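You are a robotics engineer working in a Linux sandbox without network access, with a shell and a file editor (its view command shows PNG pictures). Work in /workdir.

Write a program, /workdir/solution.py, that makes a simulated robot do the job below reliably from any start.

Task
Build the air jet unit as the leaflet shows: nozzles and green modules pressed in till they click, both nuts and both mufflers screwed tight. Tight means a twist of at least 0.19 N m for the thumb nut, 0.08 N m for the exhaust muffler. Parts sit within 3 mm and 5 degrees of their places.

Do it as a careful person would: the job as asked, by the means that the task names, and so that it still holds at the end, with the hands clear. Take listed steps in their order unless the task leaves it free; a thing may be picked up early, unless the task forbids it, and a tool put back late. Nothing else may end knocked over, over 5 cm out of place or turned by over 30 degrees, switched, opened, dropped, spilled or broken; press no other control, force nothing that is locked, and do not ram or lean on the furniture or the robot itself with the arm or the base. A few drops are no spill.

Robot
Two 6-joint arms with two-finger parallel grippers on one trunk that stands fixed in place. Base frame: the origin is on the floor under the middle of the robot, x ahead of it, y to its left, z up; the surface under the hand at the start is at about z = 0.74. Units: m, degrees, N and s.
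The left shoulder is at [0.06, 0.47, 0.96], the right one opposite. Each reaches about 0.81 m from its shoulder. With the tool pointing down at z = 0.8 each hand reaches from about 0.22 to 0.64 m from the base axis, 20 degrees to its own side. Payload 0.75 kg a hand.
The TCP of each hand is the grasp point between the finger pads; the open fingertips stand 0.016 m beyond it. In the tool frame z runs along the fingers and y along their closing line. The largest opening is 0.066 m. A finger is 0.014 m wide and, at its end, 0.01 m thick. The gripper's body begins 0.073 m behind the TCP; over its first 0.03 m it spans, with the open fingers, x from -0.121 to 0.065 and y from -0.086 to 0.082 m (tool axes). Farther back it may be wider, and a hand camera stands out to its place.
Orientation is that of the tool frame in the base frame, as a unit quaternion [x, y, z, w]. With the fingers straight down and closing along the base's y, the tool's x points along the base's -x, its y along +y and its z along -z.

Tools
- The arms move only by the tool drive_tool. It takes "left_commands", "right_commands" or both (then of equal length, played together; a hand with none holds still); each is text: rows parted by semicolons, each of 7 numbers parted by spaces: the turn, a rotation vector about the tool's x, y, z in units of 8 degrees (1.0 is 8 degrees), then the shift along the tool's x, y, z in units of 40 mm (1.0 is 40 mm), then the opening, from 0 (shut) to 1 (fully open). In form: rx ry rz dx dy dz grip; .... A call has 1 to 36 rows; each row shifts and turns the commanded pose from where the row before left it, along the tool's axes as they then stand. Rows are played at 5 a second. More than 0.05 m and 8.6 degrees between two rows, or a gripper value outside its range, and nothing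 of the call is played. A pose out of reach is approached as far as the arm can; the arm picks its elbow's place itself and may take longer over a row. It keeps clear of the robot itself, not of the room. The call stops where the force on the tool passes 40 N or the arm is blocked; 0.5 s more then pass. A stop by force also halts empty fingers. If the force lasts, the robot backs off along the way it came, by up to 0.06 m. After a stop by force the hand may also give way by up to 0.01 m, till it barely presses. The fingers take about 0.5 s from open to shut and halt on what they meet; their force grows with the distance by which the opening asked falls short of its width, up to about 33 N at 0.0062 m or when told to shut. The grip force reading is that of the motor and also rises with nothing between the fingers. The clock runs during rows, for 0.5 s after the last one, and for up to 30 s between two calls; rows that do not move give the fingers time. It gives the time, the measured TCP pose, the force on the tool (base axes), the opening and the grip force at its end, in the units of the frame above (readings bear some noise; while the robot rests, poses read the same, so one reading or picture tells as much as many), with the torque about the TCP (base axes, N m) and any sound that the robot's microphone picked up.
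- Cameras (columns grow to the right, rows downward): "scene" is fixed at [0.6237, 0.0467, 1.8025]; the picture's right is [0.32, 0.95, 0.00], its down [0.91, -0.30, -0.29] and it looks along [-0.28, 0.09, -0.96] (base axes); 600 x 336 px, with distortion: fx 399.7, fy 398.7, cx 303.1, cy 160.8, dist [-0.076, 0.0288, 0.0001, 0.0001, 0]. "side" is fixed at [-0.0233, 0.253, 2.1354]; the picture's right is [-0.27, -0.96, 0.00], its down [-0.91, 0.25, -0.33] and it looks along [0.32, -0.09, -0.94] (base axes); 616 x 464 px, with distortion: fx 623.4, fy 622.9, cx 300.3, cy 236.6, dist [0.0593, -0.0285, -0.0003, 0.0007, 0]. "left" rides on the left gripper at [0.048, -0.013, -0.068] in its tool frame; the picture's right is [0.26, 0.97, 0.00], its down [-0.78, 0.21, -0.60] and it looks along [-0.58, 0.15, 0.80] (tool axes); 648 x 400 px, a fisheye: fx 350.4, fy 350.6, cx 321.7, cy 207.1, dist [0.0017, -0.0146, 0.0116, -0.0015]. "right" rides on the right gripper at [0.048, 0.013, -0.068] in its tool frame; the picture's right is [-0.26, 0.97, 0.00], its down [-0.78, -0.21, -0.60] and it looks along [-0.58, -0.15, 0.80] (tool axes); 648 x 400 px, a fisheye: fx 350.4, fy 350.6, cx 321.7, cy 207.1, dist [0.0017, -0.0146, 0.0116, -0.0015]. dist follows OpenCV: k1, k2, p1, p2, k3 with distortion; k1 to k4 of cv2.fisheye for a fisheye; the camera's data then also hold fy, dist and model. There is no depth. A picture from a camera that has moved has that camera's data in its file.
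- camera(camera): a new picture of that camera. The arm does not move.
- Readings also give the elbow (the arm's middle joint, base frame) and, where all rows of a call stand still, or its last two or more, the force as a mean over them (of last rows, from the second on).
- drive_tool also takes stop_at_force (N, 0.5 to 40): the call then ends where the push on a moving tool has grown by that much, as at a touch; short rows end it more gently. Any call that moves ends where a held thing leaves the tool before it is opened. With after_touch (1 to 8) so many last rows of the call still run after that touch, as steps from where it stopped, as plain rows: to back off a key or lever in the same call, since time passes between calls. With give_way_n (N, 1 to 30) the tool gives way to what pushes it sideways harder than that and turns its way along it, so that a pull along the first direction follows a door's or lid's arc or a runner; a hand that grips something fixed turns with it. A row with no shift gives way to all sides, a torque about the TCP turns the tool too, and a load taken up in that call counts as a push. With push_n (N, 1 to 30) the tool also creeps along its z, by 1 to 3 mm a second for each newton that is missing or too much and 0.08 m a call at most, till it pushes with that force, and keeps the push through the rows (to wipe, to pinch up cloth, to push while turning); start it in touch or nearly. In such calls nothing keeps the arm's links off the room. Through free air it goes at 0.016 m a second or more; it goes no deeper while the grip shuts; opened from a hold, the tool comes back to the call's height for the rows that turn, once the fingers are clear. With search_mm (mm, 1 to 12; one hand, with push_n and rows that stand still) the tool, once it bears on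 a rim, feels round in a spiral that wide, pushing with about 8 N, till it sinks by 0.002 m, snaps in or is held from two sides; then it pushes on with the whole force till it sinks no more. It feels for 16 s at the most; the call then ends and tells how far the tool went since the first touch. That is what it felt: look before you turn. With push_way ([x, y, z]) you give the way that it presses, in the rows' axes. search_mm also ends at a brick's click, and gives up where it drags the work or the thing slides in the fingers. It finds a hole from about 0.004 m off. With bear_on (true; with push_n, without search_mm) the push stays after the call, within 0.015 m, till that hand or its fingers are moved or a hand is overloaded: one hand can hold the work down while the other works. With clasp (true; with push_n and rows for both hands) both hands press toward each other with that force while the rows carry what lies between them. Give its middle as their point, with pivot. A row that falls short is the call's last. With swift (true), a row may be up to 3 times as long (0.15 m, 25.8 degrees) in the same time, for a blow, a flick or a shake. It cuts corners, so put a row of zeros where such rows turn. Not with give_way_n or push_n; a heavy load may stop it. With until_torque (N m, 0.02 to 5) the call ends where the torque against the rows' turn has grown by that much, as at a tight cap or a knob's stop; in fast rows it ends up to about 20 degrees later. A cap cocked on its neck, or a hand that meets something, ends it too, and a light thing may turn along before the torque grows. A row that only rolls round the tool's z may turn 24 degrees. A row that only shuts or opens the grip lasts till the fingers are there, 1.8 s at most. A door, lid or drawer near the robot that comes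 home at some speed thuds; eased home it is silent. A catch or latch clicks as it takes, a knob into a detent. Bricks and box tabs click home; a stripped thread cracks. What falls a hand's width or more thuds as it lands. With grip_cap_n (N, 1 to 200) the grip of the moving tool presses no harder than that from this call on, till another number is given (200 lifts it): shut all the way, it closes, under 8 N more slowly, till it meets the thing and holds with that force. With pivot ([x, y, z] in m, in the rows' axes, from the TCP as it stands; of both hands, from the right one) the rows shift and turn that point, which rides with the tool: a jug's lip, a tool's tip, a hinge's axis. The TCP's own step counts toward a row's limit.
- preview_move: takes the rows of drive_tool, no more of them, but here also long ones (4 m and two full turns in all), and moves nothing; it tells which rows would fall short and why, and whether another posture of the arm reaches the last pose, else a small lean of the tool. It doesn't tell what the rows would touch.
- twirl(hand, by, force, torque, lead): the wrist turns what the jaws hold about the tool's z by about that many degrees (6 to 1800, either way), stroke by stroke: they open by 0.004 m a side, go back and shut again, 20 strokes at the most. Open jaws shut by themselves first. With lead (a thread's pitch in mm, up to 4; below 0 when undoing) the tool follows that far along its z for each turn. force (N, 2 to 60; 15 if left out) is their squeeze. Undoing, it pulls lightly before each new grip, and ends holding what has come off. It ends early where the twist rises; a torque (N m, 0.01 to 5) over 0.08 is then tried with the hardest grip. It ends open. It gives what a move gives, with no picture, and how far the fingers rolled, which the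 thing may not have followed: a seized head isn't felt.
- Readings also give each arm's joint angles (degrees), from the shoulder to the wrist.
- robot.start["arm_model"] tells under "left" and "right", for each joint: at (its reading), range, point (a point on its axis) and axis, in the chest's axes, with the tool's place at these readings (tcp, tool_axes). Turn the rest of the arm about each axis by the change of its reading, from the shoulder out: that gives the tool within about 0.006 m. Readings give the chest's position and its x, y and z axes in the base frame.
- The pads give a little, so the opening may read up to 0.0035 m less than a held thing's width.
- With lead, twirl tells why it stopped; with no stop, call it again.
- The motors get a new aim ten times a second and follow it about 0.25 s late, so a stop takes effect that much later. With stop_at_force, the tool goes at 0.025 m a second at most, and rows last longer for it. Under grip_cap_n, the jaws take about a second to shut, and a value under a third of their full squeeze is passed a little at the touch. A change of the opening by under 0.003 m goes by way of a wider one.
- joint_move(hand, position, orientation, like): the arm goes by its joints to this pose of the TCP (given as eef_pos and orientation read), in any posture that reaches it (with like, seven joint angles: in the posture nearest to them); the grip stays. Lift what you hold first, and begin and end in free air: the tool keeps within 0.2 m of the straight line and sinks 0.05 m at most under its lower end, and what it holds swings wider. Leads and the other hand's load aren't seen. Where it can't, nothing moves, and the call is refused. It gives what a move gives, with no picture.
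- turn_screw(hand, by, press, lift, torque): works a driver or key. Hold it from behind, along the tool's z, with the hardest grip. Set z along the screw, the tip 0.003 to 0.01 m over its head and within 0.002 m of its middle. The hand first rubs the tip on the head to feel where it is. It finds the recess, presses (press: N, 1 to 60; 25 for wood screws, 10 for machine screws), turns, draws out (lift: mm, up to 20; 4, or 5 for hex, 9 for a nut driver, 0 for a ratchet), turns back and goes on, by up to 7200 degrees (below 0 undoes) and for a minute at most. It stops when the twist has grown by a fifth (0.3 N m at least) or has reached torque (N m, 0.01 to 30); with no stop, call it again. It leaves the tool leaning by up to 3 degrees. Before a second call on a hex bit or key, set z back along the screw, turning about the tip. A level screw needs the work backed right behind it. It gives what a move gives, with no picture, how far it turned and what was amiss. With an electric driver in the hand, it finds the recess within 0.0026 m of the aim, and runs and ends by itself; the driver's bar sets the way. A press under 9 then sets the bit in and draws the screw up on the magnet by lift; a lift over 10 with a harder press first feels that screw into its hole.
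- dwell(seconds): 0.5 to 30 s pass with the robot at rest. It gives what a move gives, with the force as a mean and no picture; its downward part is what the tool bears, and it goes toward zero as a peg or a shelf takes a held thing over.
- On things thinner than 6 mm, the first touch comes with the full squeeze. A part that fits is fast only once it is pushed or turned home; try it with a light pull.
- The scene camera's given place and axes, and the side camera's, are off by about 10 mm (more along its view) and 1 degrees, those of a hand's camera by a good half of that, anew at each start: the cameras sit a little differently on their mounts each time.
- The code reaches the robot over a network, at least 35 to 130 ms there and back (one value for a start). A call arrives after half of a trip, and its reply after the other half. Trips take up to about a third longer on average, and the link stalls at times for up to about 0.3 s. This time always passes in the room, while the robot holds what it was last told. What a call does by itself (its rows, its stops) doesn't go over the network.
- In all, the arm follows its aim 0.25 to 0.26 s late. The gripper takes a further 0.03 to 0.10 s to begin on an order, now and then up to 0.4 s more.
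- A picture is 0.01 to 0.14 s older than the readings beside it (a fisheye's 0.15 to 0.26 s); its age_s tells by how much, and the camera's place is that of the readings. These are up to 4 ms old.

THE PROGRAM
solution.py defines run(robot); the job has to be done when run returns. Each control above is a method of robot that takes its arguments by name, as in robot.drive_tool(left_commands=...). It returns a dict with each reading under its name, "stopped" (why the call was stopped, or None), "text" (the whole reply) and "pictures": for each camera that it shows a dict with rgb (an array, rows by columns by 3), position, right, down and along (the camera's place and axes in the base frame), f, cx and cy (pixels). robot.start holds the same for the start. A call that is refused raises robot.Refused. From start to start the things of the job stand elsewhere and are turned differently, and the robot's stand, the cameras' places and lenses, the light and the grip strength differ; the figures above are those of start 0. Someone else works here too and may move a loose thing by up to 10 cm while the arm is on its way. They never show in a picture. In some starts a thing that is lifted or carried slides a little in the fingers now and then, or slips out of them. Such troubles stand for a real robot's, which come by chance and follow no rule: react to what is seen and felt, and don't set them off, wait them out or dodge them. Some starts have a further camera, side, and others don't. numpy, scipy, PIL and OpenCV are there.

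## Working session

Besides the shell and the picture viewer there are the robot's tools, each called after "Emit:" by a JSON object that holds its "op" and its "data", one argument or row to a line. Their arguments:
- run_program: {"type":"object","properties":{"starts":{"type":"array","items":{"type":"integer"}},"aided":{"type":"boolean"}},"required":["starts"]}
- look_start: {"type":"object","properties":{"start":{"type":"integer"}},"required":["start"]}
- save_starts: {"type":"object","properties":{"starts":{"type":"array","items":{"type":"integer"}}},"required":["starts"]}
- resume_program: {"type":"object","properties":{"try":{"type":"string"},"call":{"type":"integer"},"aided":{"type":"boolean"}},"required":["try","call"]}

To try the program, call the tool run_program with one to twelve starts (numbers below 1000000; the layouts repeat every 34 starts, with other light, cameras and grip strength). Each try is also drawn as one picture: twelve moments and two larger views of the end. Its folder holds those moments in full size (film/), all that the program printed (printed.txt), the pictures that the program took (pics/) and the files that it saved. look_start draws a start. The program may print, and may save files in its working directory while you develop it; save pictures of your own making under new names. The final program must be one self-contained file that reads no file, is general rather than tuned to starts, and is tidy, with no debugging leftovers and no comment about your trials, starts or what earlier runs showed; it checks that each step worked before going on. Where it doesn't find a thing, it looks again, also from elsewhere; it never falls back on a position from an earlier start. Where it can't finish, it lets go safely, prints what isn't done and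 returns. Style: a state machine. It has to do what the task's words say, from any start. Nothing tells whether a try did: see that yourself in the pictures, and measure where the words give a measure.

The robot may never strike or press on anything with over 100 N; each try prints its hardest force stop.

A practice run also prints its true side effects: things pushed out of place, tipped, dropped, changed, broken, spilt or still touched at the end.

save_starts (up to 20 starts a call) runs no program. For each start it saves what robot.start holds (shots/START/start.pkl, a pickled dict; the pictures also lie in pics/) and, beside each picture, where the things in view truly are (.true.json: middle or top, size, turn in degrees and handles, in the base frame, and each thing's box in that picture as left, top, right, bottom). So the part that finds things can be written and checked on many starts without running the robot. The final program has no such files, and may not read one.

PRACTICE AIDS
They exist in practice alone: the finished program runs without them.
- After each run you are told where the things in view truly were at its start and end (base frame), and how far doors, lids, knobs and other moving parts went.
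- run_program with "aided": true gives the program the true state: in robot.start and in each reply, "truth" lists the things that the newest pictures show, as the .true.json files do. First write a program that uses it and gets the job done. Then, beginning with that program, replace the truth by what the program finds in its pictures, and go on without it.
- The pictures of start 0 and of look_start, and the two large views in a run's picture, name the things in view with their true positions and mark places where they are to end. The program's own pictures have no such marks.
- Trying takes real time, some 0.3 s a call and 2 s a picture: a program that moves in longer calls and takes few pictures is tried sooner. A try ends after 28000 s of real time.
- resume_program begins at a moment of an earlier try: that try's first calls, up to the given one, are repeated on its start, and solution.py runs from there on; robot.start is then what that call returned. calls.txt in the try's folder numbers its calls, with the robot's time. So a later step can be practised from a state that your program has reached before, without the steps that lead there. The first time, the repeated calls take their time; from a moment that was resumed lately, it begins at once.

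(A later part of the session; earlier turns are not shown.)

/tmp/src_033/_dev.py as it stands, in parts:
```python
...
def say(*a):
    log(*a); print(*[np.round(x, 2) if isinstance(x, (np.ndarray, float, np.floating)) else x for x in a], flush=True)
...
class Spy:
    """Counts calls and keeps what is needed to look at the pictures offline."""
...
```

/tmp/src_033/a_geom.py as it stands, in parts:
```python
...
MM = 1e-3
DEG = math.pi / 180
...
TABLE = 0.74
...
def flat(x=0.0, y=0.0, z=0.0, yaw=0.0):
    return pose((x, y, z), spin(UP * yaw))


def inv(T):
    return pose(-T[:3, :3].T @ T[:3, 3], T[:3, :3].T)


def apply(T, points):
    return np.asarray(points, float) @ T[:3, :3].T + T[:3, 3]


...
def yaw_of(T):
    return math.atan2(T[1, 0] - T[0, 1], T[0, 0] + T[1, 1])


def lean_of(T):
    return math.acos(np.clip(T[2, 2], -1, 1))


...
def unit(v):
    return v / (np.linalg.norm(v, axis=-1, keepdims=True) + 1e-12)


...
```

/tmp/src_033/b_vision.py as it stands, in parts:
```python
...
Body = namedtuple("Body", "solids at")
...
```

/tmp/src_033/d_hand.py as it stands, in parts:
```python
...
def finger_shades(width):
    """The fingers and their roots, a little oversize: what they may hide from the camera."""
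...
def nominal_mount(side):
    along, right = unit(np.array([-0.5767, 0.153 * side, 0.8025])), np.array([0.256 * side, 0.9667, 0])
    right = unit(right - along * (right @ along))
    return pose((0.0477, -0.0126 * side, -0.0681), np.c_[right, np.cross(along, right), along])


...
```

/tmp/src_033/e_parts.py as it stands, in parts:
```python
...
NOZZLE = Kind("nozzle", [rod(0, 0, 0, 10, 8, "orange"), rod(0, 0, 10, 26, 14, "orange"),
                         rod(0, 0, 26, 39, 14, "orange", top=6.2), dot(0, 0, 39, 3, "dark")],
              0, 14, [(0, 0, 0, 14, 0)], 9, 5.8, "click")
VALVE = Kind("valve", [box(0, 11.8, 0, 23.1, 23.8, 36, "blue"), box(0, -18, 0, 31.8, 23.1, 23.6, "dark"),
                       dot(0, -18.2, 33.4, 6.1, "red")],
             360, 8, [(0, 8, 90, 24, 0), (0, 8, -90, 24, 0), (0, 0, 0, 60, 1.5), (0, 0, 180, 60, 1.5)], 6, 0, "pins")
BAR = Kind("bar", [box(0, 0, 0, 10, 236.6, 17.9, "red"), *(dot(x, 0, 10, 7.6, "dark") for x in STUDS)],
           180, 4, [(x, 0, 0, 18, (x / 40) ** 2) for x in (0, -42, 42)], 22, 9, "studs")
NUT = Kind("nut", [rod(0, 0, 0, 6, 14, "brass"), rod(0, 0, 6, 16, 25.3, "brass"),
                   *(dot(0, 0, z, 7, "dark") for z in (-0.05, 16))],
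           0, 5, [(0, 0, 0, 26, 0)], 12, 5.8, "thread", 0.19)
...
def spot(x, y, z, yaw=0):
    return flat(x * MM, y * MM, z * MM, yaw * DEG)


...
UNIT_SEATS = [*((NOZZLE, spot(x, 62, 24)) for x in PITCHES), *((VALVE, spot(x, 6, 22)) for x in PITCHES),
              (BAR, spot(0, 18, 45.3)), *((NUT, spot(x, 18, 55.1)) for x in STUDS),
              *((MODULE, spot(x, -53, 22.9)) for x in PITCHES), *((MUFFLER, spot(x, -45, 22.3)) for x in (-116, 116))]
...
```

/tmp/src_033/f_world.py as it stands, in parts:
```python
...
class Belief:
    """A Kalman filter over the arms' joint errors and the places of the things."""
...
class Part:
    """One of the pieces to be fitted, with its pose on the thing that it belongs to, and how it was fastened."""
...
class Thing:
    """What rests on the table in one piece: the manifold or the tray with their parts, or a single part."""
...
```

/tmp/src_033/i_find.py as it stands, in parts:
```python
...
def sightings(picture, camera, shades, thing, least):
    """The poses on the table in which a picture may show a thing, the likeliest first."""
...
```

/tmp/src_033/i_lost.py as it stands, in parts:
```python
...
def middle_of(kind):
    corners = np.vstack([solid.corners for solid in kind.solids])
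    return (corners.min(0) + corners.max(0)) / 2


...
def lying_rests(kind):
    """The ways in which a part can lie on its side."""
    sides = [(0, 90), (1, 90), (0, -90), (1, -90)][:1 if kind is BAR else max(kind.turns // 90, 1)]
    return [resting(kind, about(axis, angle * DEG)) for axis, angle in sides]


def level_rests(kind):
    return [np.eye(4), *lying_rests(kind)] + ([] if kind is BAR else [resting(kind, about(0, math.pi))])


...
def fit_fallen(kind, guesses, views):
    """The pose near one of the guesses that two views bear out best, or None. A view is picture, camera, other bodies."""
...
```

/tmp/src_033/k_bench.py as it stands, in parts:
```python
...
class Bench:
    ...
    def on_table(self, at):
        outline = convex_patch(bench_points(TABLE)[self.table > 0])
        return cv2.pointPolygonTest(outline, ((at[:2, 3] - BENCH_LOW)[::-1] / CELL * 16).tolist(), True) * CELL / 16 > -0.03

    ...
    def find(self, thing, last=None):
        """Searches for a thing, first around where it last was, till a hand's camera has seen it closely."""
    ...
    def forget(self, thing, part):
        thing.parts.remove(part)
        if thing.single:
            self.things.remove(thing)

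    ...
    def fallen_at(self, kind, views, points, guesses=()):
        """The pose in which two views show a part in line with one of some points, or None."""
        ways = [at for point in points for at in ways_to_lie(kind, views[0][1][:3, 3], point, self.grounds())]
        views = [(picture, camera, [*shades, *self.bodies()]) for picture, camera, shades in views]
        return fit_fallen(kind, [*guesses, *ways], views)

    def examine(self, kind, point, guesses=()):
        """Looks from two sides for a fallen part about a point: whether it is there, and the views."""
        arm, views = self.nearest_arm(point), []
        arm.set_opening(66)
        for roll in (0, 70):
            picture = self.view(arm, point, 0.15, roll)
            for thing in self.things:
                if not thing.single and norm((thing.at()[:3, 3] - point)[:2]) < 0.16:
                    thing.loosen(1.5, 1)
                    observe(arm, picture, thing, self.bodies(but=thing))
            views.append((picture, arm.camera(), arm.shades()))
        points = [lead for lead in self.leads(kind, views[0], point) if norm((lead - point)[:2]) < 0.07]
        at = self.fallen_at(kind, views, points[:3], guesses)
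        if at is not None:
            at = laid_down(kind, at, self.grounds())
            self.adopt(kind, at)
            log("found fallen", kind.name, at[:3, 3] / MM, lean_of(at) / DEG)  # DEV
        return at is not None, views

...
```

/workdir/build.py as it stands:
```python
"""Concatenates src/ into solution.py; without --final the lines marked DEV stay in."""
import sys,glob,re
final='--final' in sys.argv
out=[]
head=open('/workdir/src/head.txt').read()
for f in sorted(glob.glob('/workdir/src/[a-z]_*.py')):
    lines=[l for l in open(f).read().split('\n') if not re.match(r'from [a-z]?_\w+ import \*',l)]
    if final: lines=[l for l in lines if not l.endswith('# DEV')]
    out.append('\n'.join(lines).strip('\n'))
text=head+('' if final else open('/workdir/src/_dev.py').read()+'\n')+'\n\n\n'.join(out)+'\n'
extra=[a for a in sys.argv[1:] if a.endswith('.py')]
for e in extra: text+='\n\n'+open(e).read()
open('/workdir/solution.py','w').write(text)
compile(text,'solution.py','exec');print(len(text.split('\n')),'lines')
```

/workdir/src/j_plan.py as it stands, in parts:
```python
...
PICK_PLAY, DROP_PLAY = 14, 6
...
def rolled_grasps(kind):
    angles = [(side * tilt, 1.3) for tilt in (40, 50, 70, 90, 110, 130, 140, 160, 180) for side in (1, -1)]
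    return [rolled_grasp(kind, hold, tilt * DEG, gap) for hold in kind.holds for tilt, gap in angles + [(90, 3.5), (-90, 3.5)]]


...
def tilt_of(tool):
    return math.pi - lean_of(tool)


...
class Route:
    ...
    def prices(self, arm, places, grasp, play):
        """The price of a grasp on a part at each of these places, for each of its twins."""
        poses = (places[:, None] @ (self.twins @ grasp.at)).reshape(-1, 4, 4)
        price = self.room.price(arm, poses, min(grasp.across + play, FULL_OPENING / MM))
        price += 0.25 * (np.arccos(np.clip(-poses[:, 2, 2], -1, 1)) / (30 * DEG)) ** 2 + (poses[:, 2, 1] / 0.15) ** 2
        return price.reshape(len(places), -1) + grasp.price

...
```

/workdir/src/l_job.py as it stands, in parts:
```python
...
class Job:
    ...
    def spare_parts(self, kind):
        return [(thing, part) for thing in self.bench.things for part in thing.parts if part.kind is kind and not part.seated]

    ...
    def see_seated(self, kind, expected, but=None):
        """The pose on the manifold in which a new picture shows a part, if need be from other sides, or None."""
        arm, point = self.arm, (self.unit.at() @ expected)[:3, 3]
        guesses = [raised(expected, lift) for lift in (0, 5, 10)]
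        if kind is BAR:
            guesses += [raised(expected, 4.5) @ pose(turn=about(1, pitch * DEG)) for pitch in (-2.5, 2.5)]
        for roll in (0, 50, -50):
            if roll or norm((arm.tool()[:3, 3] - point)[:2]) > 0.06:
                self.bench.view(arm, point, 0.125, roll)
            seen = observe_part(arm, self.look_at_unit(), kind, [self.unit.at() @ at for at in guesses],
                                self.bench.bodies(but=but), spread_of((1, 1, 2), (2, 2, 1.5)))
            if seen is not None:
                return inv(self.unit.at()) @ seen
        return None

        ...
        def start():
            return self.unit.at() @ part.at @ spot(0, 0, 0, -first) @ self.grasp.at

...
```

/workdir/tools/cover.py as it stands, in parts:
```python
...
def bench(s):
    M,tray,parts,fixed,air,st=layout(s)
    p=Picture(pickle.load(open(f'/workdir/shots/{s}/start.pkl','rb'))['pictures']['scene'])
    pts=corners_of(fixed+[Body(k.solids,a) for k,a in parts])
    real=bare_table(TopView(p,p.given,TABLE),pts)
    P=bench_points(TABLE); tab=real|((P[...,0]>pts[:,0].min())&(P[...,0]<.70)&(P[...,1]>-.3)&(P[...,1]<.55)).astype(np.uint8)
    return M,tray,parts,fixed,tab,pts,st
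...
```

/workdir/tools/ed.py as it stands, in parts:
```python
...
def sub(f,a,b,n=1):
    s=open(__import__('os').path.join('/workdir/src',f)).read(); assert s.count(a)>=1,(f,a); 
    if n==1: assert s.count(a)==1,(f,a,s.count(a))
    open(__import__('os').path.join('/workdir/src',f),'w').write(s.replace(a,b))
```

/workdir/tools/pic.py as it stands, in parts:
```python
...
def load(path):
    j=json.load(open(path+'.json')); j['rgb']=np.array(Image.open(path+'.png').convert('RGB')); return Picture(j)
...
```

View /tmp/ends0.png

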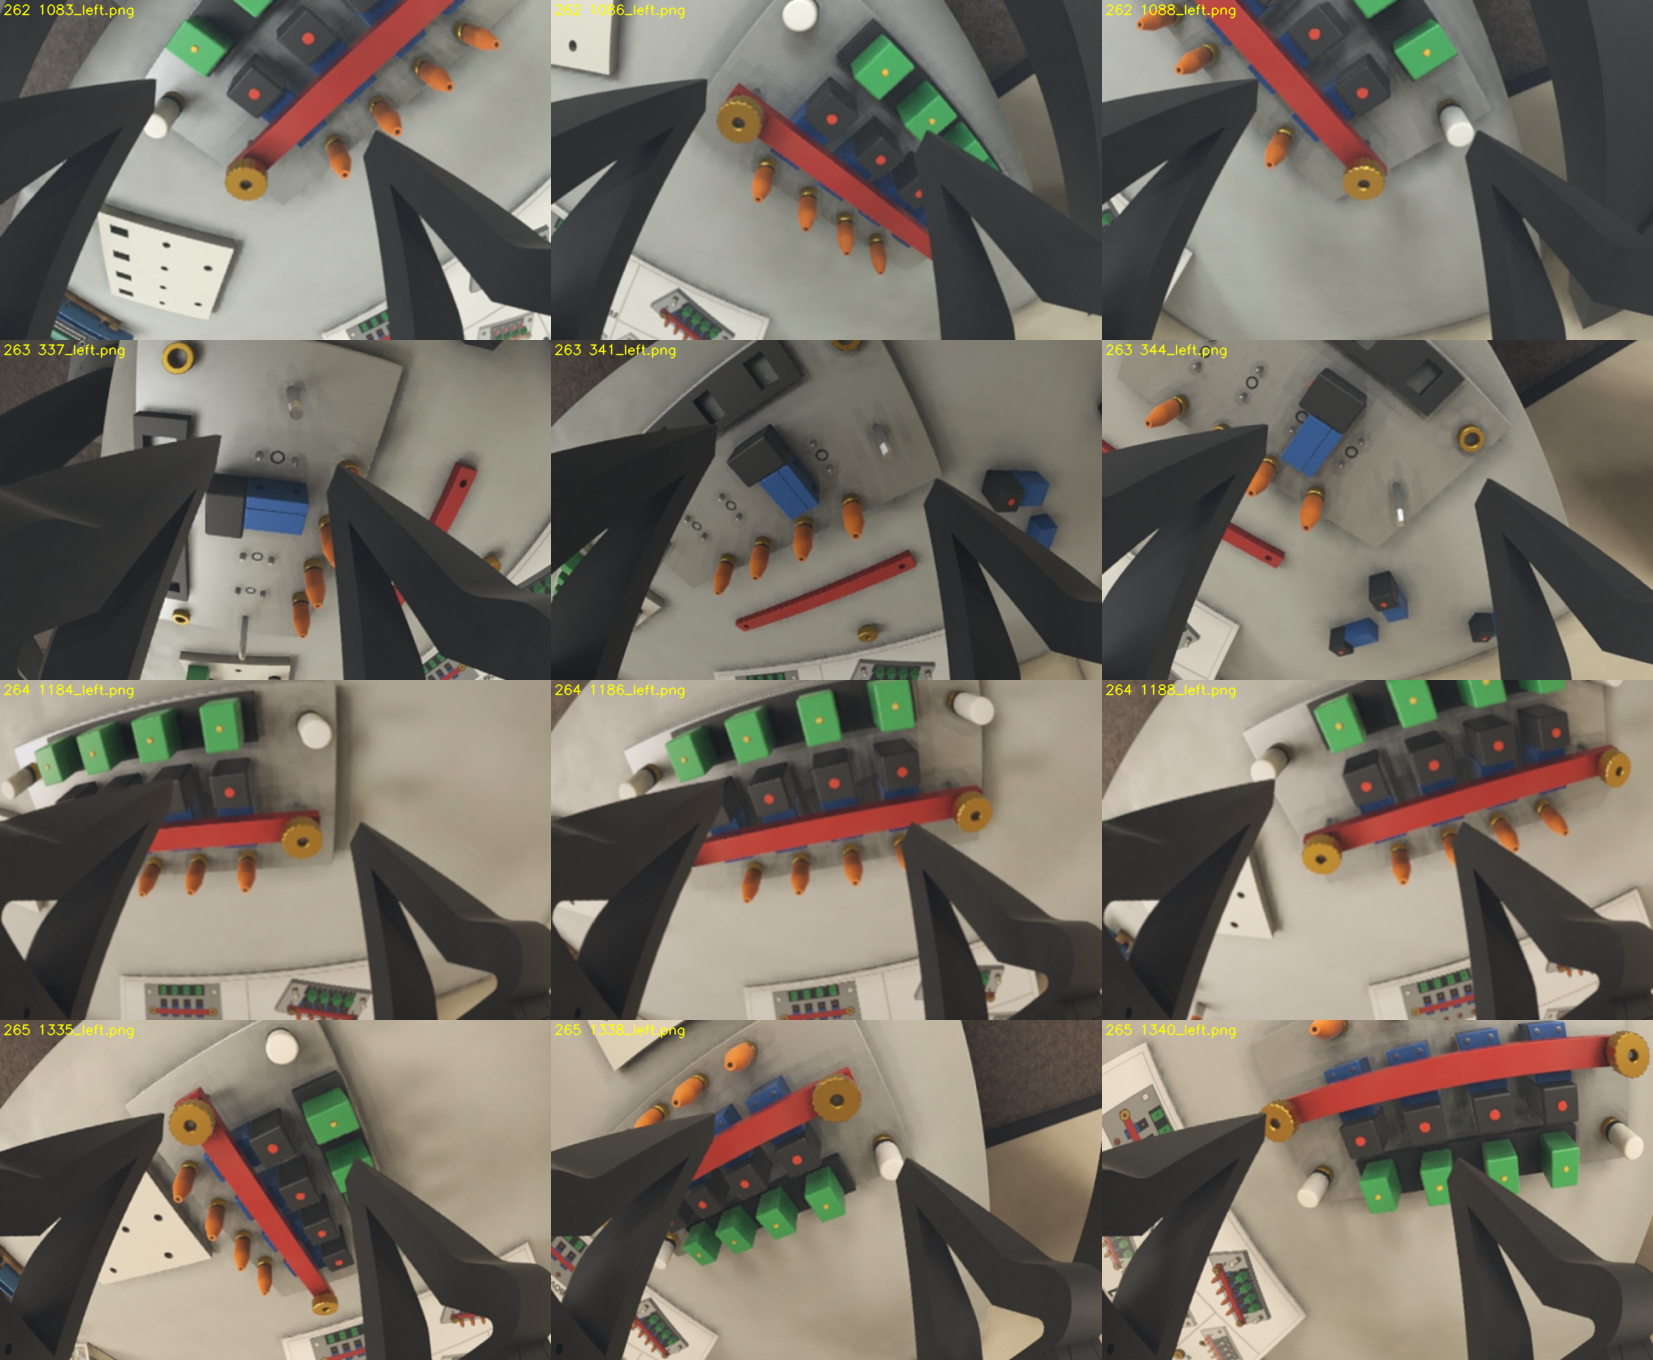

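View /tmp/ends1.png

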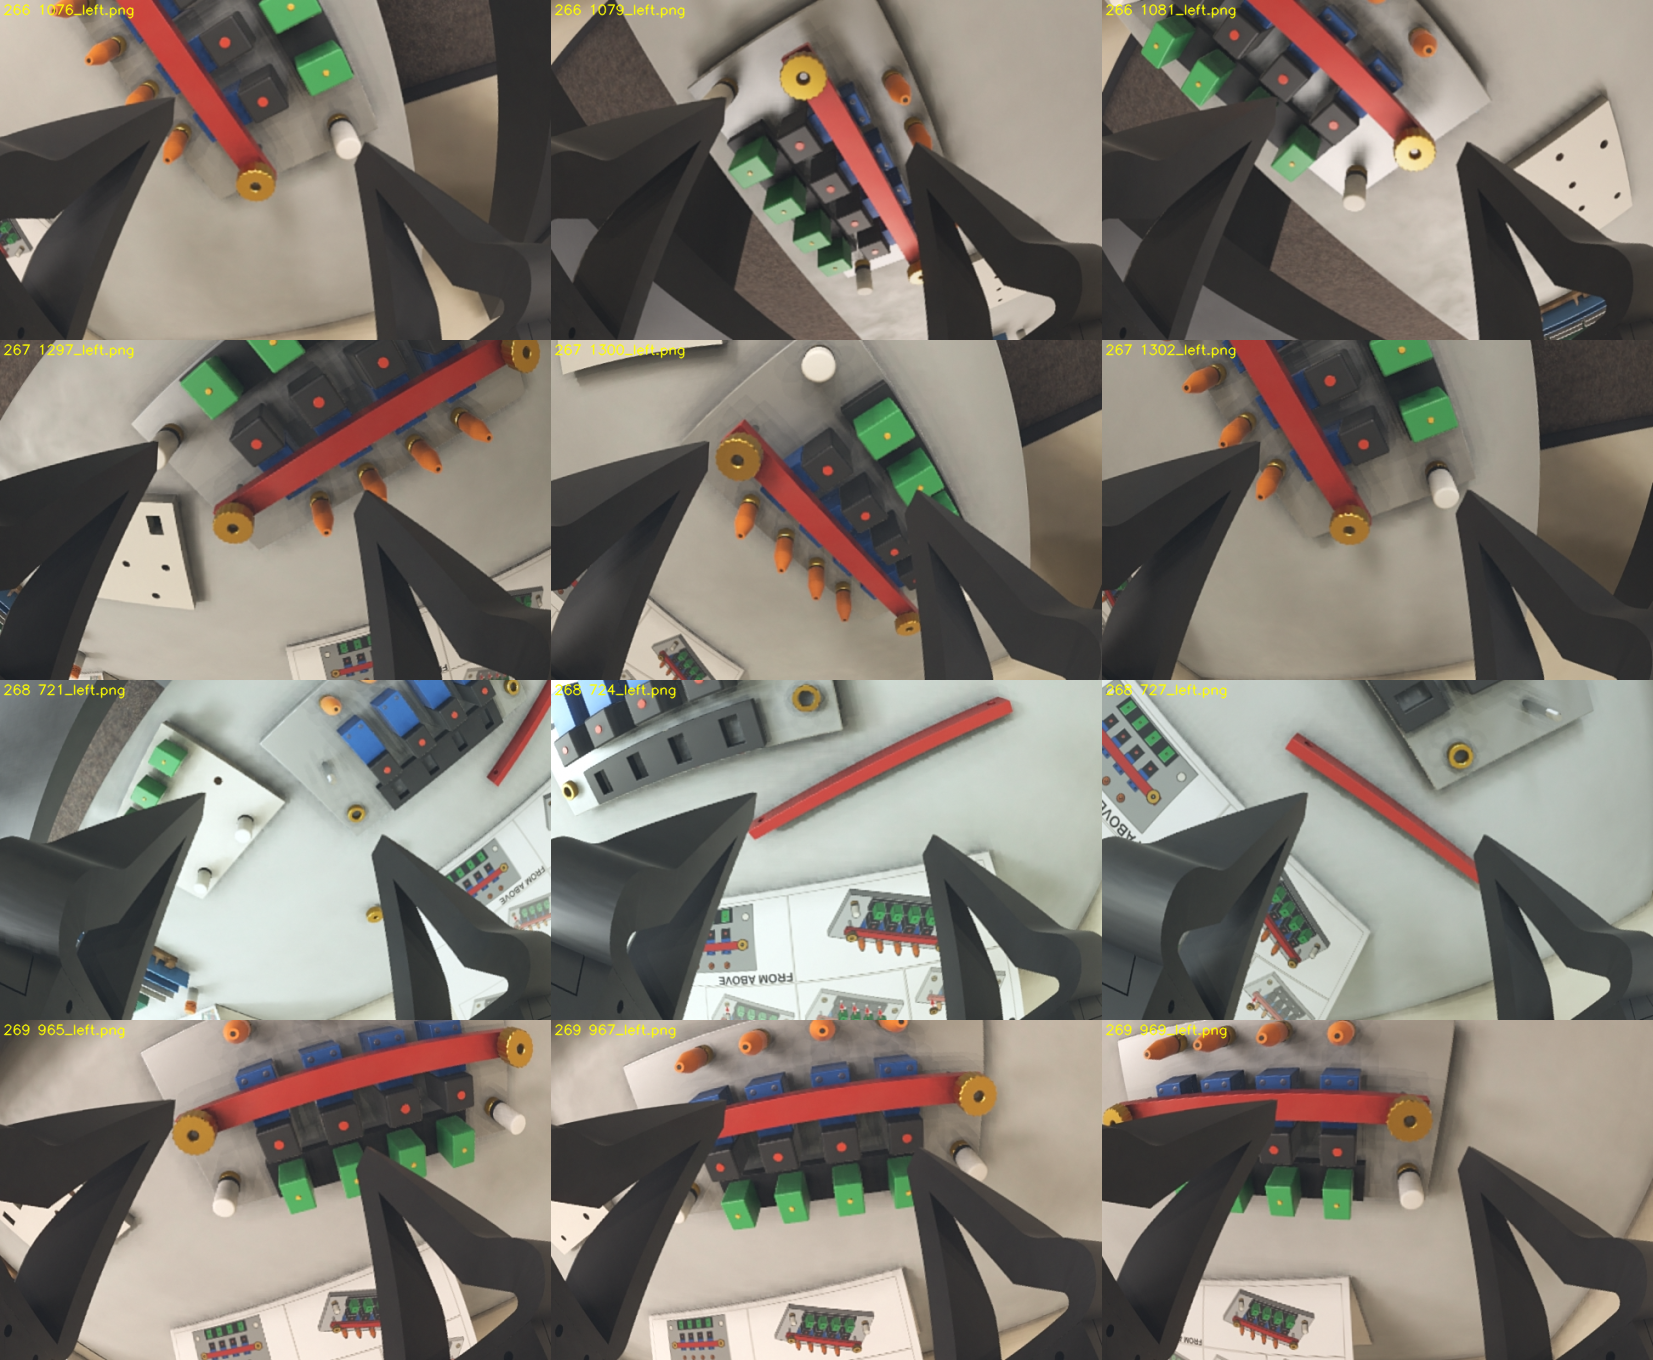

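View /tmp/ends2.png

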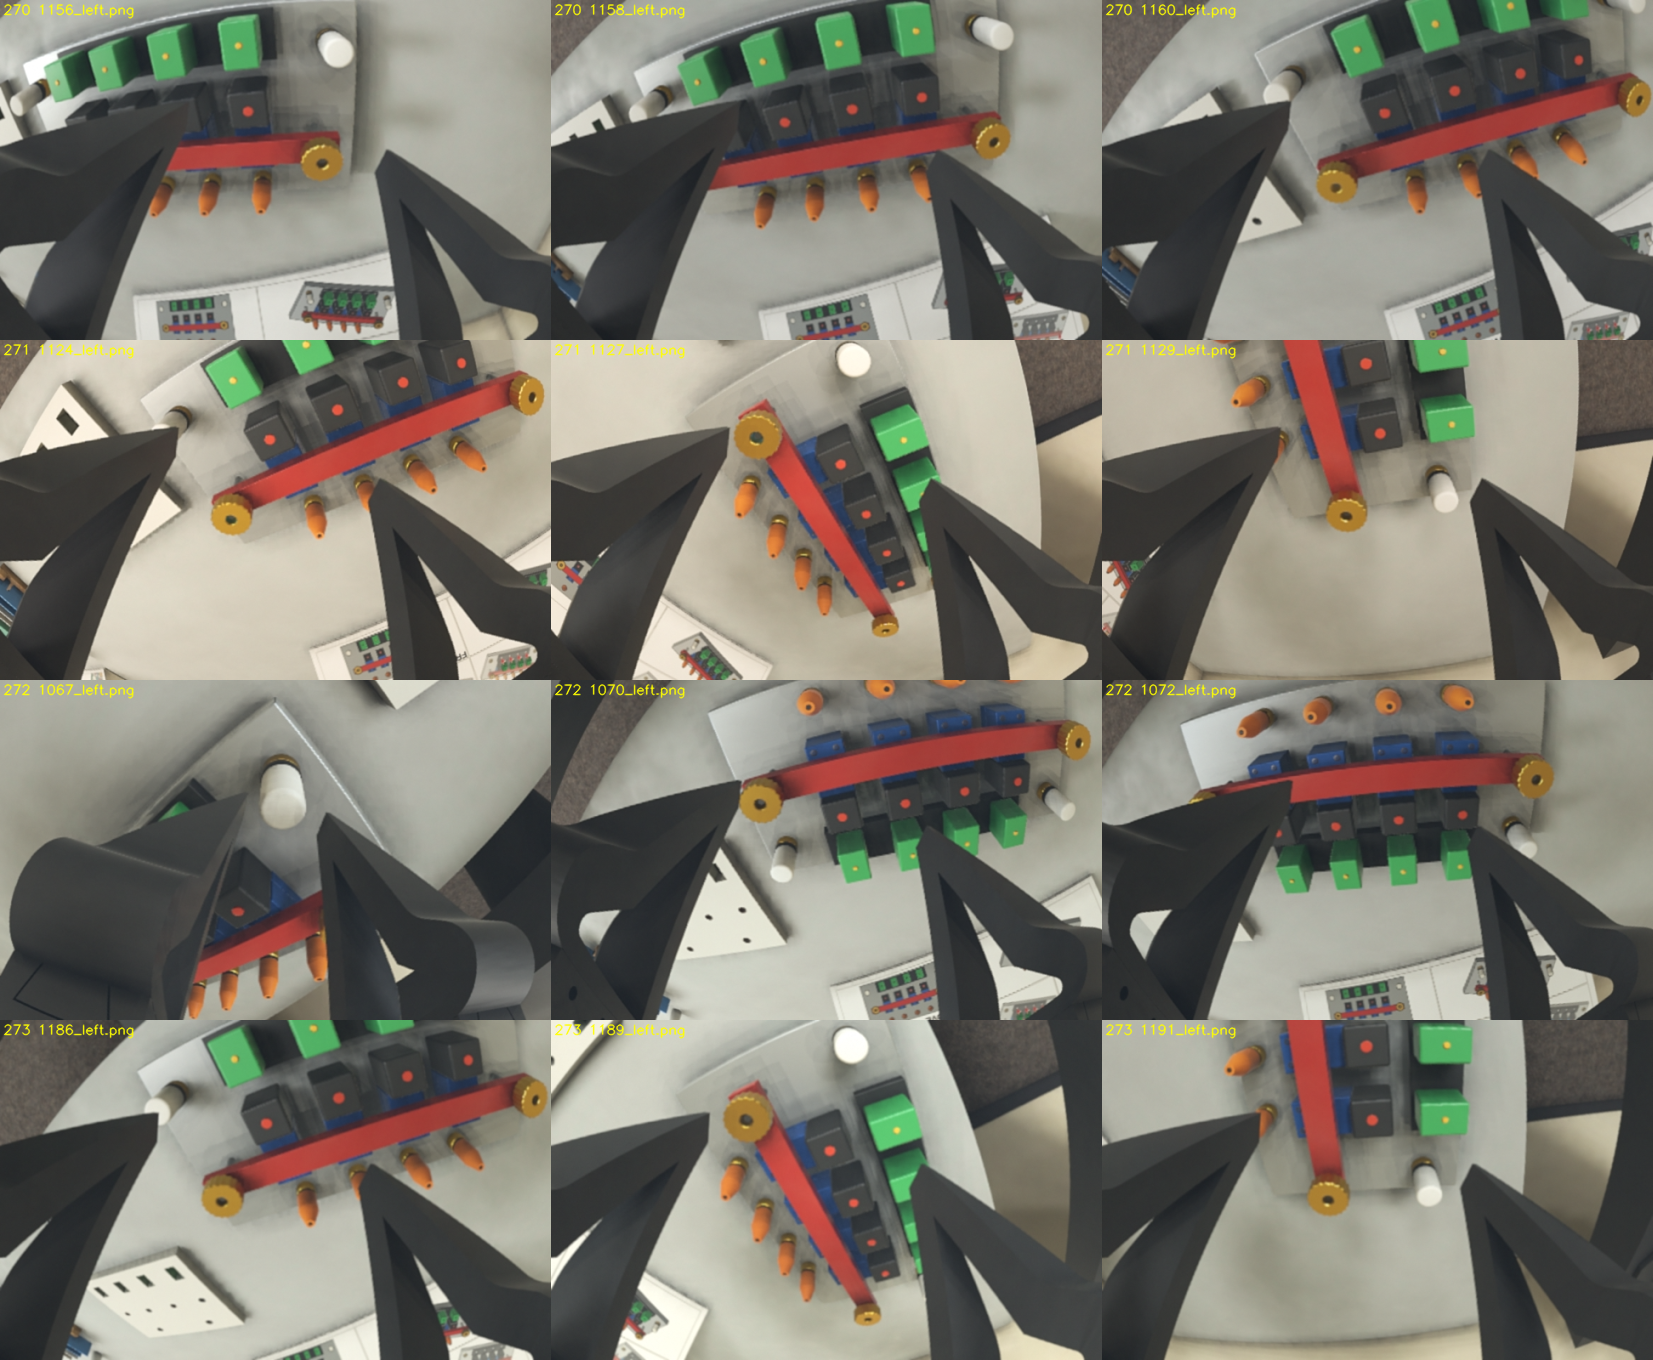

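```bash
cd /workdir && grep -n "^def sightings" -A42 src/i_find.py; cat > /tmp/t3.py <<'EOF'
import sys,time; sys.path[:0]=['/workdir/tools','/workdir/src']
from pic import *
import i_lost,i_find
lines=[]
i_lost.log=lambda *a:lines.append(a); i_find.log=lambda *a:None
B=flat(.492,.294,TABLE,-71*DEG)
for n in sys.argv[1:]:
    p=load(glob.glob(f'/workdir/runs/034_start268/pics/{n}_*.png')[0][:-4])
    cam=p.given; tool=cam@inv(nominal_mount(1)); sh=[Body(finger_shades(.066),tool)]
    t=time.time(); ss=sightings(p,cam,sh,Thing(Belief(),BAR),0.3)
    print(n,[((inv(B)@a)[:2,3].round(3)*1000,round(yaw_of(inv(B)@a)/DEG)) for a in ss],'%.1fs'%(time.time()-t))
    v=(p,cam,sh)
    g=[a@r for a in ss[:2] for r in level_rests(BAR)]
    if not g: continue
    lines.clear(); t=time.time(); at=fit_fallen(BAR,g,[v,v])
    print('  ',len(g),None if at is None else ((apply(inv(B)@at,middle_of(BAR))/MM).round(),round(yaw_of(at)/DEG),round(lean_of(at)/DEG)),'%.1fs'%(time.time()-t),[(round(l[4],2),l[5],round(l[6],2),round(l[-1])) for l in lines[:4]],flush=True)
EOF
(OMP_NUM_THREADS=1 OPENBLAS_NUM_THREADS=1 timeout 50 python3 /tmp/t3.py 420 423 724 > /tmp/o1 2>&1 & OMP_NUM_THREADS=1 OPENBLAS_NUM_THREADS=1 timeout 50 python3 /tmp/t3.py 494 501 503 > /tmp/o2 2>&1 & wait); cat /tmp/o1 /tmp/o2
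```

```text
77:def sightings(picture, camera, shades, thing, least):
78-    """The poses on the table in which a picture may show a thing, the likeliest first."""
79-    (probes, z), turns = probes_of(thing.bodies(flat(z=TABLE))), thing.kind.turns
80-    view = TopView(picture, camera, z - 3 * MM, shades)
81-    seen = view.seen.ravel()
82-    looks = {paint: (view.looks(paint) * view.seen).ravel() for paint in probes}
83-    key = max(probes, key=lambda paint: probes[paint][0] * (1 if paint in HUES else 0.7))
84-    seeds = np.zeros(BENCH_SHAPE, bool)
85-    seeds[::2, ::2] = cv2.dilate(looks[key].reshape(BENCH_SHAPE), disc(0.006))[::2, ::2] > 0.6
86-    seeds = bench_points(0)[seeds]
87-    inner = probes[key][1]
88-    anchor = inner[np.linalg.norm(inner - inner.mean(0), axis=1).argmin()]
89-    size = np.linalg.norm(inner - anchor, axis=1).max()
90-    found = []
91-    for yaw in np.arange(0, max(turns, 1), 5 if size > 0.05 else 15) * DEG:
92-        turn = flat(yaw=yaw)
93-        at = seeds - apply(turn, anchor)
94-        at = at[looks[key][cell_of(at[:, None] + apply(turn, inner[:10]))].mean(1) > 0.35]
95-        score, shown = 0, 0
96-        for paint, (weight, *rings) in probes.items():
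97-            cells = [cell_of(at[:, None] + apply(turn, ring)) for ring in rings]
98-            inside, outside = (looks[paint][c].sum(1) / np.maximum(seen[c].sum(1), 8) for c in cells)
99-            share = seen[cells[0]].mean(1) * weight / sum(p[0] for p in probes.values())
100-            score, shown = score + share * (inside - outside), shown + share
101-        score = score / np.sqrt(np.maximum(shown, 0.1))
102-        found += [(score[k], *at[k, :2], yaw) for k in np.flatnonzero(score > least)]
103-    best = []
104-    for score, x, y, yaw in sorted(found, reverse=True):
105-        if all(math.hypot(x - u, y - v) > max(size, 0.02) or abs(wrap(yaw - w, max(turns, 1) * DEG)) > 100 * DEG
106-               for u, v, w in best):
107-            best.append((x, y, yaw))
108-            if len(best) < 3: log("   sighted", thing.kind.name, score, x, y, yaw / DEG)  # DEV
109-    return [flat(x, y, TABLE, yaw) for x, y, yaw in best]
110-
111-
112-def convex_patch(points):
113-    """The corners, for OpenCV's fill with shift=4, of the patch that these points span on a bench map."""
114-    return cv2.convexHull(((points[:, :2] - BENCH_LOW)[:, ::-1] / CELL * 16).astype(np.int32))
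115-
116-
117-def bare_table(view, known):
118-    """A map of the table: where the things have stood, and on from there as far as it looks plain and alike."""
119-    soft = cv2.GaussianBlur(view.rgb, (0, 0), 1.2) + 0.02
420 [(array([-7.,  2.]), -179), (array([ 19., 234.]), 141), (array([-127.,   -3.]), -179)] 0.4s
   4 None 2.9s [(0.48, 198, 0.48, 90), (0.71, 46, 0.47, 12), (0.35, 44, 0.35, 89), (0.56, 120, 0.58, 119)]
423 [(array([-2., -8.]), -179), (array([-126.,  -12.]), -179)] 0.3s
   4 (array([-0., -9.,  7.]), 108, 90) 2.7s [(1.0, 244, 1.0, 90), (0.58, 108, 0.5, 89), (0.24, 72, 0.26, 36), (0.22, 86, 0.24, 36)]
724 [(array([ 1., -1.]), -179), (array([ 19., 221.]), 141), (array([-119.,   -6.]), -179)] 0.4s
   4 (array([ 1.,  1., -0.]), 112, 88) 2.5s [(0.71, 250, 0.61, 90), (0.95, 265, 0.95, 88), (0.53, 39, 0.55, 88), (0.67, 60, 0.5, 19)]
494 [(array([-130.,    3.]), 176)] 0.3s
   2 None 2.4s [(0.3, 66, 0.31, 89), (0.03, 8, 0.06, 27)]
501 [(array([-7.,  2.]), -179), (array([ 19., 234.]), 141), (array([-127.,   -3.]), -179)] 0.3s
   4 (array([-7.,  3.,  3.]), 120, 88) 2.9s [(0.45, 189, 0.45, 90), (0.43, 61, 0.42, 10), (0.37, 49, 0.37, 89), (0.73, 182, 0.79, 88)]
503 [(array([-132.,   14.]), 166)] 0.2s
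   2 None 2.3s [(0.29, 67, 0.3, 89), (0.08, 20, 0.07, 36)]
```

```bash
cd /workdir && cat > /tmp/p.py <<'EOF'
import sys; sys.path.insert(0,'/workdir/tools')
from ed import sub
sub('k_bench.py','''        at = self.fallen_at(kind, views, points[:3], guesses)
''','''        if kind is BAR:
            # A bar is often half hidden, so its outline is a better guide than the middle of its patch.
            outlines = [at for view in views for at in sightings(*view, Thing(self.belief, kind), 0.3)[:1] if self.on_table(at)]
            guesses = [*guesses, *(at @ rest for at in outlines for rest in level_rests(kind))]
        at = self.fallen_at(kind, views, points[:3], guesses)
''')
EOF
python3 /tmp/p.py; cat > /tmp/patch.py <<'EOF'
class Test(Job):
    def take_stock(self):
        for kind in self.loose:
            self.bench.find(Thing(self.bench.belief, kind))
        self.fell = self.origin = self.last
        return self.retrieve

    def inspect(self):
        return self.finish


def run(robot):
    valve = robot.start['t'] < 700
    robot = Spy(robot)
    robot.Refused = robot.r.Refused
    job = Test(robot)
    n = 4 if valve else 8
    for task in job.tasks[:n]:
        part = Part(task.kind, task.seat); part.seated = True; job.unit.parts.append(part)
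    job.tasks = job.tasks[n:n + 1]
    job.tray.parts[:] = [p for p in job.tray.parts if p.kind is not NOZZLE]
    job.loose = [VALVE] * 3 + [BAR, NUT, NUT] if valve else [NUT, NUT]
    job.last = flat(0.43, 0.21, TABLE) if valve else flat(0.48, 0.29, TABLE, -60 * DEG)
    job.run()
    say("END calls", robot.n, "t", robot.t, "left", len(job.tasks))
EOF
python3 build.py /tmp/patch.py; sed -n 364,380p runs/034_start268/calls.txt | tr '\n' ';'; grep -n "robot.start" src/*.py
```

```text
2554 lines
364 802.7 s drive_tool;365 803.5 s joint_move;366 803.5 s camera;367 808.5 s drive_tool;368 809.5 s drive_tool;369 810.3 s drive_tool;370 813.7 s drive_tool;371 814.6 s drive_tool;372 816.4 s drive_tool;373 820.0 s drive_tool;374 820.8 s joint_move;375 821.0 s camera;376 825.1 s drive_tool;377 825.9 s joint_move;378 825.9 s camera;379 862.1 s drive_tool;380 862.9 s joint_move;src/_dev.py:25:    def __init__(s, robot): s.r, s.start, s.n, s.t, s.truth = robot, robot.start, 0, 0, None
src/g_arm.py:24:        start = robot.start
```

Emit:
{"op": "resume_program", "data": {
  "try": "034_start268",
  "call": 376
}}

```text
start 268: the program crashed; ended at 845 s after 0 calls; force stops 0; side effects: none; picture: runs/036_start268/film.png
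truly, at the start (base frame, m): valve manifold middle [0.385, 0.138, 0.773], turned 90.0 degrees; solenoid valve middle [0.464, 0.391, 0.756], turned -103.0 degrees; solenoid valve middle [0.462, 0.323, 0.756], turned -93.0 degrees; solenoid valve middle [0.362, 0.531, 0.756], turned 90.0 degrees; solenoid valve middle [0.342, 0.342, 0.756], turned 89.0 degrees; clamp bar middle [0.53, 0.299, 0.745], turned -87.0 degrees; driver module middle [0.253, -0.062, 0.764], turned -82.0 degrees; air nozzle middle [0.307, -0.055, 0.763], turned -172.0 degrees; driver module middle [0.259, -0.108, 0.764], turned -82.0 degrees; air nozzle middle [0.314, -0.1, 0.763], turned -172.0 degrees; driver module middle [0.266, -0.153, 0.764], turned -82.0 degrees; air nozzle middle [0.32, -0.146, 0.763], turned -172.0 degrees; driver module middle [0.272, -0.199, 0.764], turned -82.0 degrees; air nozzle middle [0.327, -0.191, 0.763], turned -172.0 degrees; thumb nut middle [0.527, 0.014, 0.748], turned 45.0 degrees; exhaust muffler middle [0.36, -0.071, 0.765], turned -172.0 degrees
truly, at the end (base frame, m): valve manifold middle [0.385, 0.138, 0.773], turned 90.0 degrees; solenoid valve middle [0.417, 0.383, 0.756], turned -115.0 degrees; solenoid valve middle [0.386, 0.199, 0.783], turned 82.0 degrees; solenoid valve middle [0.381, 0.074, 0.777], turned 90.0 degrees; solenoid valve middle [0.381, 0.117, 0.777], turned 90.0 degrees; clamp bar middle [0.494, 0.294, 0.745], turned -68.0 degrees; driver module middle [0.255, -0.064, 0.764], turned -84.0 degrees; air nozzle middle [0.325, 0.074, 0.783], turned -89.0 degrees; driver module middle [0.26, -0.11, 0.764], turned -84.0 degrees; air nozzle middle [0.339, 0.131, 0.771], turned 126.0 degrees; driver module middle [0.265,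 -0.156, 0.764], turned -84.0 degrees; air nozzle middle [0.324, 0.158, 0.783], turned 44.0 degrees; driver module middle [0.27, -0.201, 0.764], turned -84.0 degrees; air nozzle middle [0.324, 0.2, 0.783], turned 87.0 degrees; thumb nut middle [0.527, 0.014, 0.748], turned 45.0 degrees; exhaust muffler middle [0.362, -0.075, 0.765], turned -173.0 degrees
Traceback (most recent call last):
  File "solution.py", line 2544, in run
    job = Test(robot)
  File "solution.py", line 1879, in __init__
    self.bench, self.tasks = Bench(robot), leaflet()
                             ~~~~~^^^^^^^
  File "solution.py", line 1562, in __init__
    self.arms = [Arm(robot, self.belief, name) for name in SIDES]
                 ~~~^^^^^^^^^^^^^^^^^^^^^^^^^^
  File "solution.py", line 734, in __init__
    self.given_mount = inv(self.read) @ Picture(start["pictures"][name]).given
                                                ~~~~~~~~~~~~~~~~~^^^^^^
KeyError: 'left'
```

```bash
cd /workdir && cat > /tmp/patch.py <<'EOF'
class Test(Job):
    phase = 0

    def look_ahead(self):
        self.tasks = self.tasks[4:5]
        return self.choose

    def choose(self):
        if self.phase == 0:
            best = []
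            places = np.array([self.unit.at() @ spot(x, 10, 22) @ rest for x in (-42, 0, 42) for rest in lying_rests(VALVE)[1::2]])
            for thing, part in self.spare_parts(VALVE):
                route = self.route(self.task, False, but=part)
                for arm in self.bench.arms:
                    for g in rolled_grasps(VALVE):
                        a = route.prices(arm, (thing.at() @ part.at)[None], g, PICK_PLAY)[0, 0] if g.across == 60 else np.inf
                        if a < np.inf:
                            b = route.prices(arm, places, g, DROP_PLAY)[:, 0]
                            best.append((a + b.min(), arm, g, thing, part, places[b.argmin()]))
            price, self.arm, self.grasp, self.thing, self.part, self.target = min(best, key=lambda b: b[0])
            self.twin = np.eye(4)
            say("laying a valve", price)
            return self.approach if price < np.inf else self.finish
        if self.phase == 1:
            self.phase = 2
            self.bench.avoided += [Body(NOZZLE.solids, self.unit.at() @ seat) for kind, seat in UNIT_SEATS[:4]]
            self.bench.forget(self.thing, self.part)
            self.fell = self.origin = self.unit.at() @ self.task.seat
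            return self.retrieve
        state = super().choose()
        if self.tasks:
            say("chose", state.__name__, self.grasp.across, tilt_of(self.grasp.at) / DEG, self.thing.kind.name)
        return state

    def carry(self):
        if self.phase == 0:
            self.phase = 1
            self.place, self.planned = inv(self.unit.at()) @ self.target, self.target @ self.grasp.at
            return self.set_down
        return super().carry()

    def inspect(self):
        return self.finish


def run(robot):
    robot = Spy(robot)
    robot.Refused = robot.r.Refused
    job = Test(robot)
    job.run()
    say("END calls", robot.n, "t", robot.t, "left", len(job.tasks))
EOF
python3 build.py /tmp/patch.py
```

```text
2580 lines
```

Emit:
{"op": "run_program", "data": {
  "starts": [263,268]
}}

```text
start 263: the program ran to its end; ended at 213 s after 81 calls; force stops 0; side effects: none; picture: runs/037_start263/film.png
truly, at the start (base frame, m): valve manifold middle [0.426, 0.185, 0.773], turned -78.0 degrees; solenoid valve middle [0.441, 0.545, 0.756], turned 41.0 degrees; solenoid valve middle [0.402, 0.465, 0.756], turned -139.0 degrees; solenoid valve middle [0.509, 0.404, 0.756], turned -16.0 degrees; solenoid valve middle [0.592, 0.442, 0.756], turned 82.0 degrees; clamp bar middle [0.596, 0.185, 0.745], turned -75.0 degrees; driver module middle [0.449, -0.078, 0.764], turned -68.0 degrees; air nozzle middle [0.501, -0.058, 0.763], turned -158.0 degrees; driver module middle [0.466, -0.121, 0.764], turned -68.0 degrees; air nozzle middle [0.517, -0.101, 0.763], turned -158.0 degrees; driver module middle [0.483, -0.164, 0.764], turned -68.0 degrees; air nozzle middle [0.534, -0.144, 0.763], turned -158.0 degrees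; driver module middle [0.5, -0.207, 0.764], turned -68.0 degrees; air nozzle middle [0.551, -0.187, 0.763], turned -158.0 degrees; thumb nut middle [0.683, 0.226, 0.748], turned -123.0 degrees; exhaust muffler middle [0.555, -0.061, 0.765], turned -158.0 degrees
truly, at the end (base frame, m): valve manifold middle [0.426, 0.185, 0.773], turned -78.0 degrees; solenoid valve middle [0.441, 0.545, 0.756], turned 41.0 degrees; solenoid valve middle [0.402, 0.465, 0.756], turned -139.0 degrees; solenoid valve middle [0.509, 0.404, 0.756], turned -16.0 degrees; solenoid valve middle [0.592, 0.442, 0.756], turned 82.0 degrees; clamp bar middle [0.596, 0.185, 0.745], turned -75.0 degrees; driver module middle [0.449, -0.078, 0.764], turned -68.0 degrees; air nozzle middle [0.501, -0.058, 0.763], turned -158.0 degrees; driver module middle [0.466, -0.121, 0.764], turned -68.0 degrees; air nozzle middle [0.517, -0.101, 0.763], turned -158.0 degrees; driver module middle [0.483, -0.164, 0.764], turned -68.0 degrees; air nozzle middle [0.534, -0.144, 0.763], turned -158.0 degrees; driver module middle [0.5, -0.207, 0.764], turned -68.0 degrees; air nozzle middle [0.551, -0.187, 0.763], turned -158.0 degrees; thumb nut middle [0.683, 0.226, 0.748], turned -123.0 degrees; exhaust muffler middle [0.555, -0.061, 0.765], turned -158.0 degrees
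laying a valve inf
END calls 81 t 212.8 left 1

start 268: the program ran to its end; ended at 325 s after 115 calls; force stops 4, the hardest at 48 N; side effects: none; picture: runs/037_start268/film.png
truly, at the start (base frame, m): valve manifold middle [0.385, 0.138, 0.773], turned 90.0 degrees; solenoid valve middle [0.464, 0.391, 0.756], turned -103.0 degrees; solenoid valve middle [0.462, 0.323, 0.756], turned -93.0 degrees; solenoid valve middle [0.362, 0.531, 0.756], turned 90.0 degrees; solenoid valve middle [0.342, 0.342, 0.756], turned 89.0 degrees; clamp bar middle [0.53, 0.299, 0.745], turned -87.0 degrees; driver module middle [0.253, -0.062, 0.764], turned -82.0 degrees; air nozzle middle [0.307, -0.055, 0.763], turned -172.0 degrees; driver module middle [0.259, -0.108, 0.764], turned -82.0 degrees; air nozzle middle [0.314, -0.1, 0.763], turned -172.0 degrees; driver module middle [0.266, -0.153, 0.764], turned -82.0 degrees; air nozzle middle [0.32, -0.146, 0.763], turned -172.0 degrees; driver module middle [0.272, -0.199, 0.764], turned -82.0 degrees; air nozzle middle [0.327, -0.191, 0.763], turned -172.0 degrees; thumb nut middle [0.527, 0.014, 0.748], turned 45.0 degrees; exhaust muffler middle [0.36, -0.071, 0.765], turned -172.0 degrees
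truly, at the end (base frame, m): valve manifold middle [0.385, 0.138, 0.773], turned 90.0 degrees; solenoid valve middle [0.464, 0.391, 0.756], turned -103.0 degrees; solenoid valve middle [0.462, 0.323, 0.756], turned -93.0 degrees; solenoid valve middle [0.362, 0.531, 0.756], turned 90.0 degrees; solenoid valve middle [0.342, 0.342, 0.756], turned 89.0 degrees; clamp bar middle [0.53, 0.299, 0.745], turned -87.0 degrees; driver module middle [0.253, -0.062, 0.764], turned -82.0 degrees; air nozzle middle [0.307, -0.055, 0.763], turned -172.0 degrees; driver module middle [0.259, -0.108, 0.764], turned -82.0 degrees; air nozzle middle [0.314, -0.1, 0.763], turned -172.0 degrees; driver module middle [0.266, -0.153, 0.764], turned -82.0 degrees; air nozzle middle [0.32, -0.146, 0.763], turned -172.0 degrees; driver module middle [0.272, -0.199, 0.764], turned -82.0 degrees; air nozzle middle [0.327, -0.191, 0.763], turned -172.0 degrees; thumb nut middle [0.527, 0.014, 0.748], turned 45.0 degrees; exhaust muffler middle [0.36, -0.071, 0.765], turned -172.0 degrees
laying a valve 26.09
Setback in step approach: the left hand was stopped on its way.
laying a valve 31.09
Setback in step approach: the left hand was stopped on its way.
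laying a valve 36.09
Setback in step approach: the left hand was stopped on its way.
laying a valve 41.09
Setback in step approach: the left hand was stopped on its way.
laying a valve 46.09
Setback in step approach: the left hand was stopped on its way.
laying a valve 51.09
Setback in step approach: the left hand was stopped on its way.
laying a valve 56.09
Setback in step approach: the left hand was stopped on its way.
laying a valve 61.09
Setback in step approach: the left hand was stopped on its way.
laying a valve 66.09
Setback in step approach: the left hand was stopped on its way.
laying a valve 71.09
Setback in step approach: the left hand was stopped on its way.
laying a valve 76.09
Setback in step approach: the left hand was stopped on its way.
Stopped, since the left hand was stopped on its way. Not done: fit valve.
END calls 115 t 325.4 left 1
```

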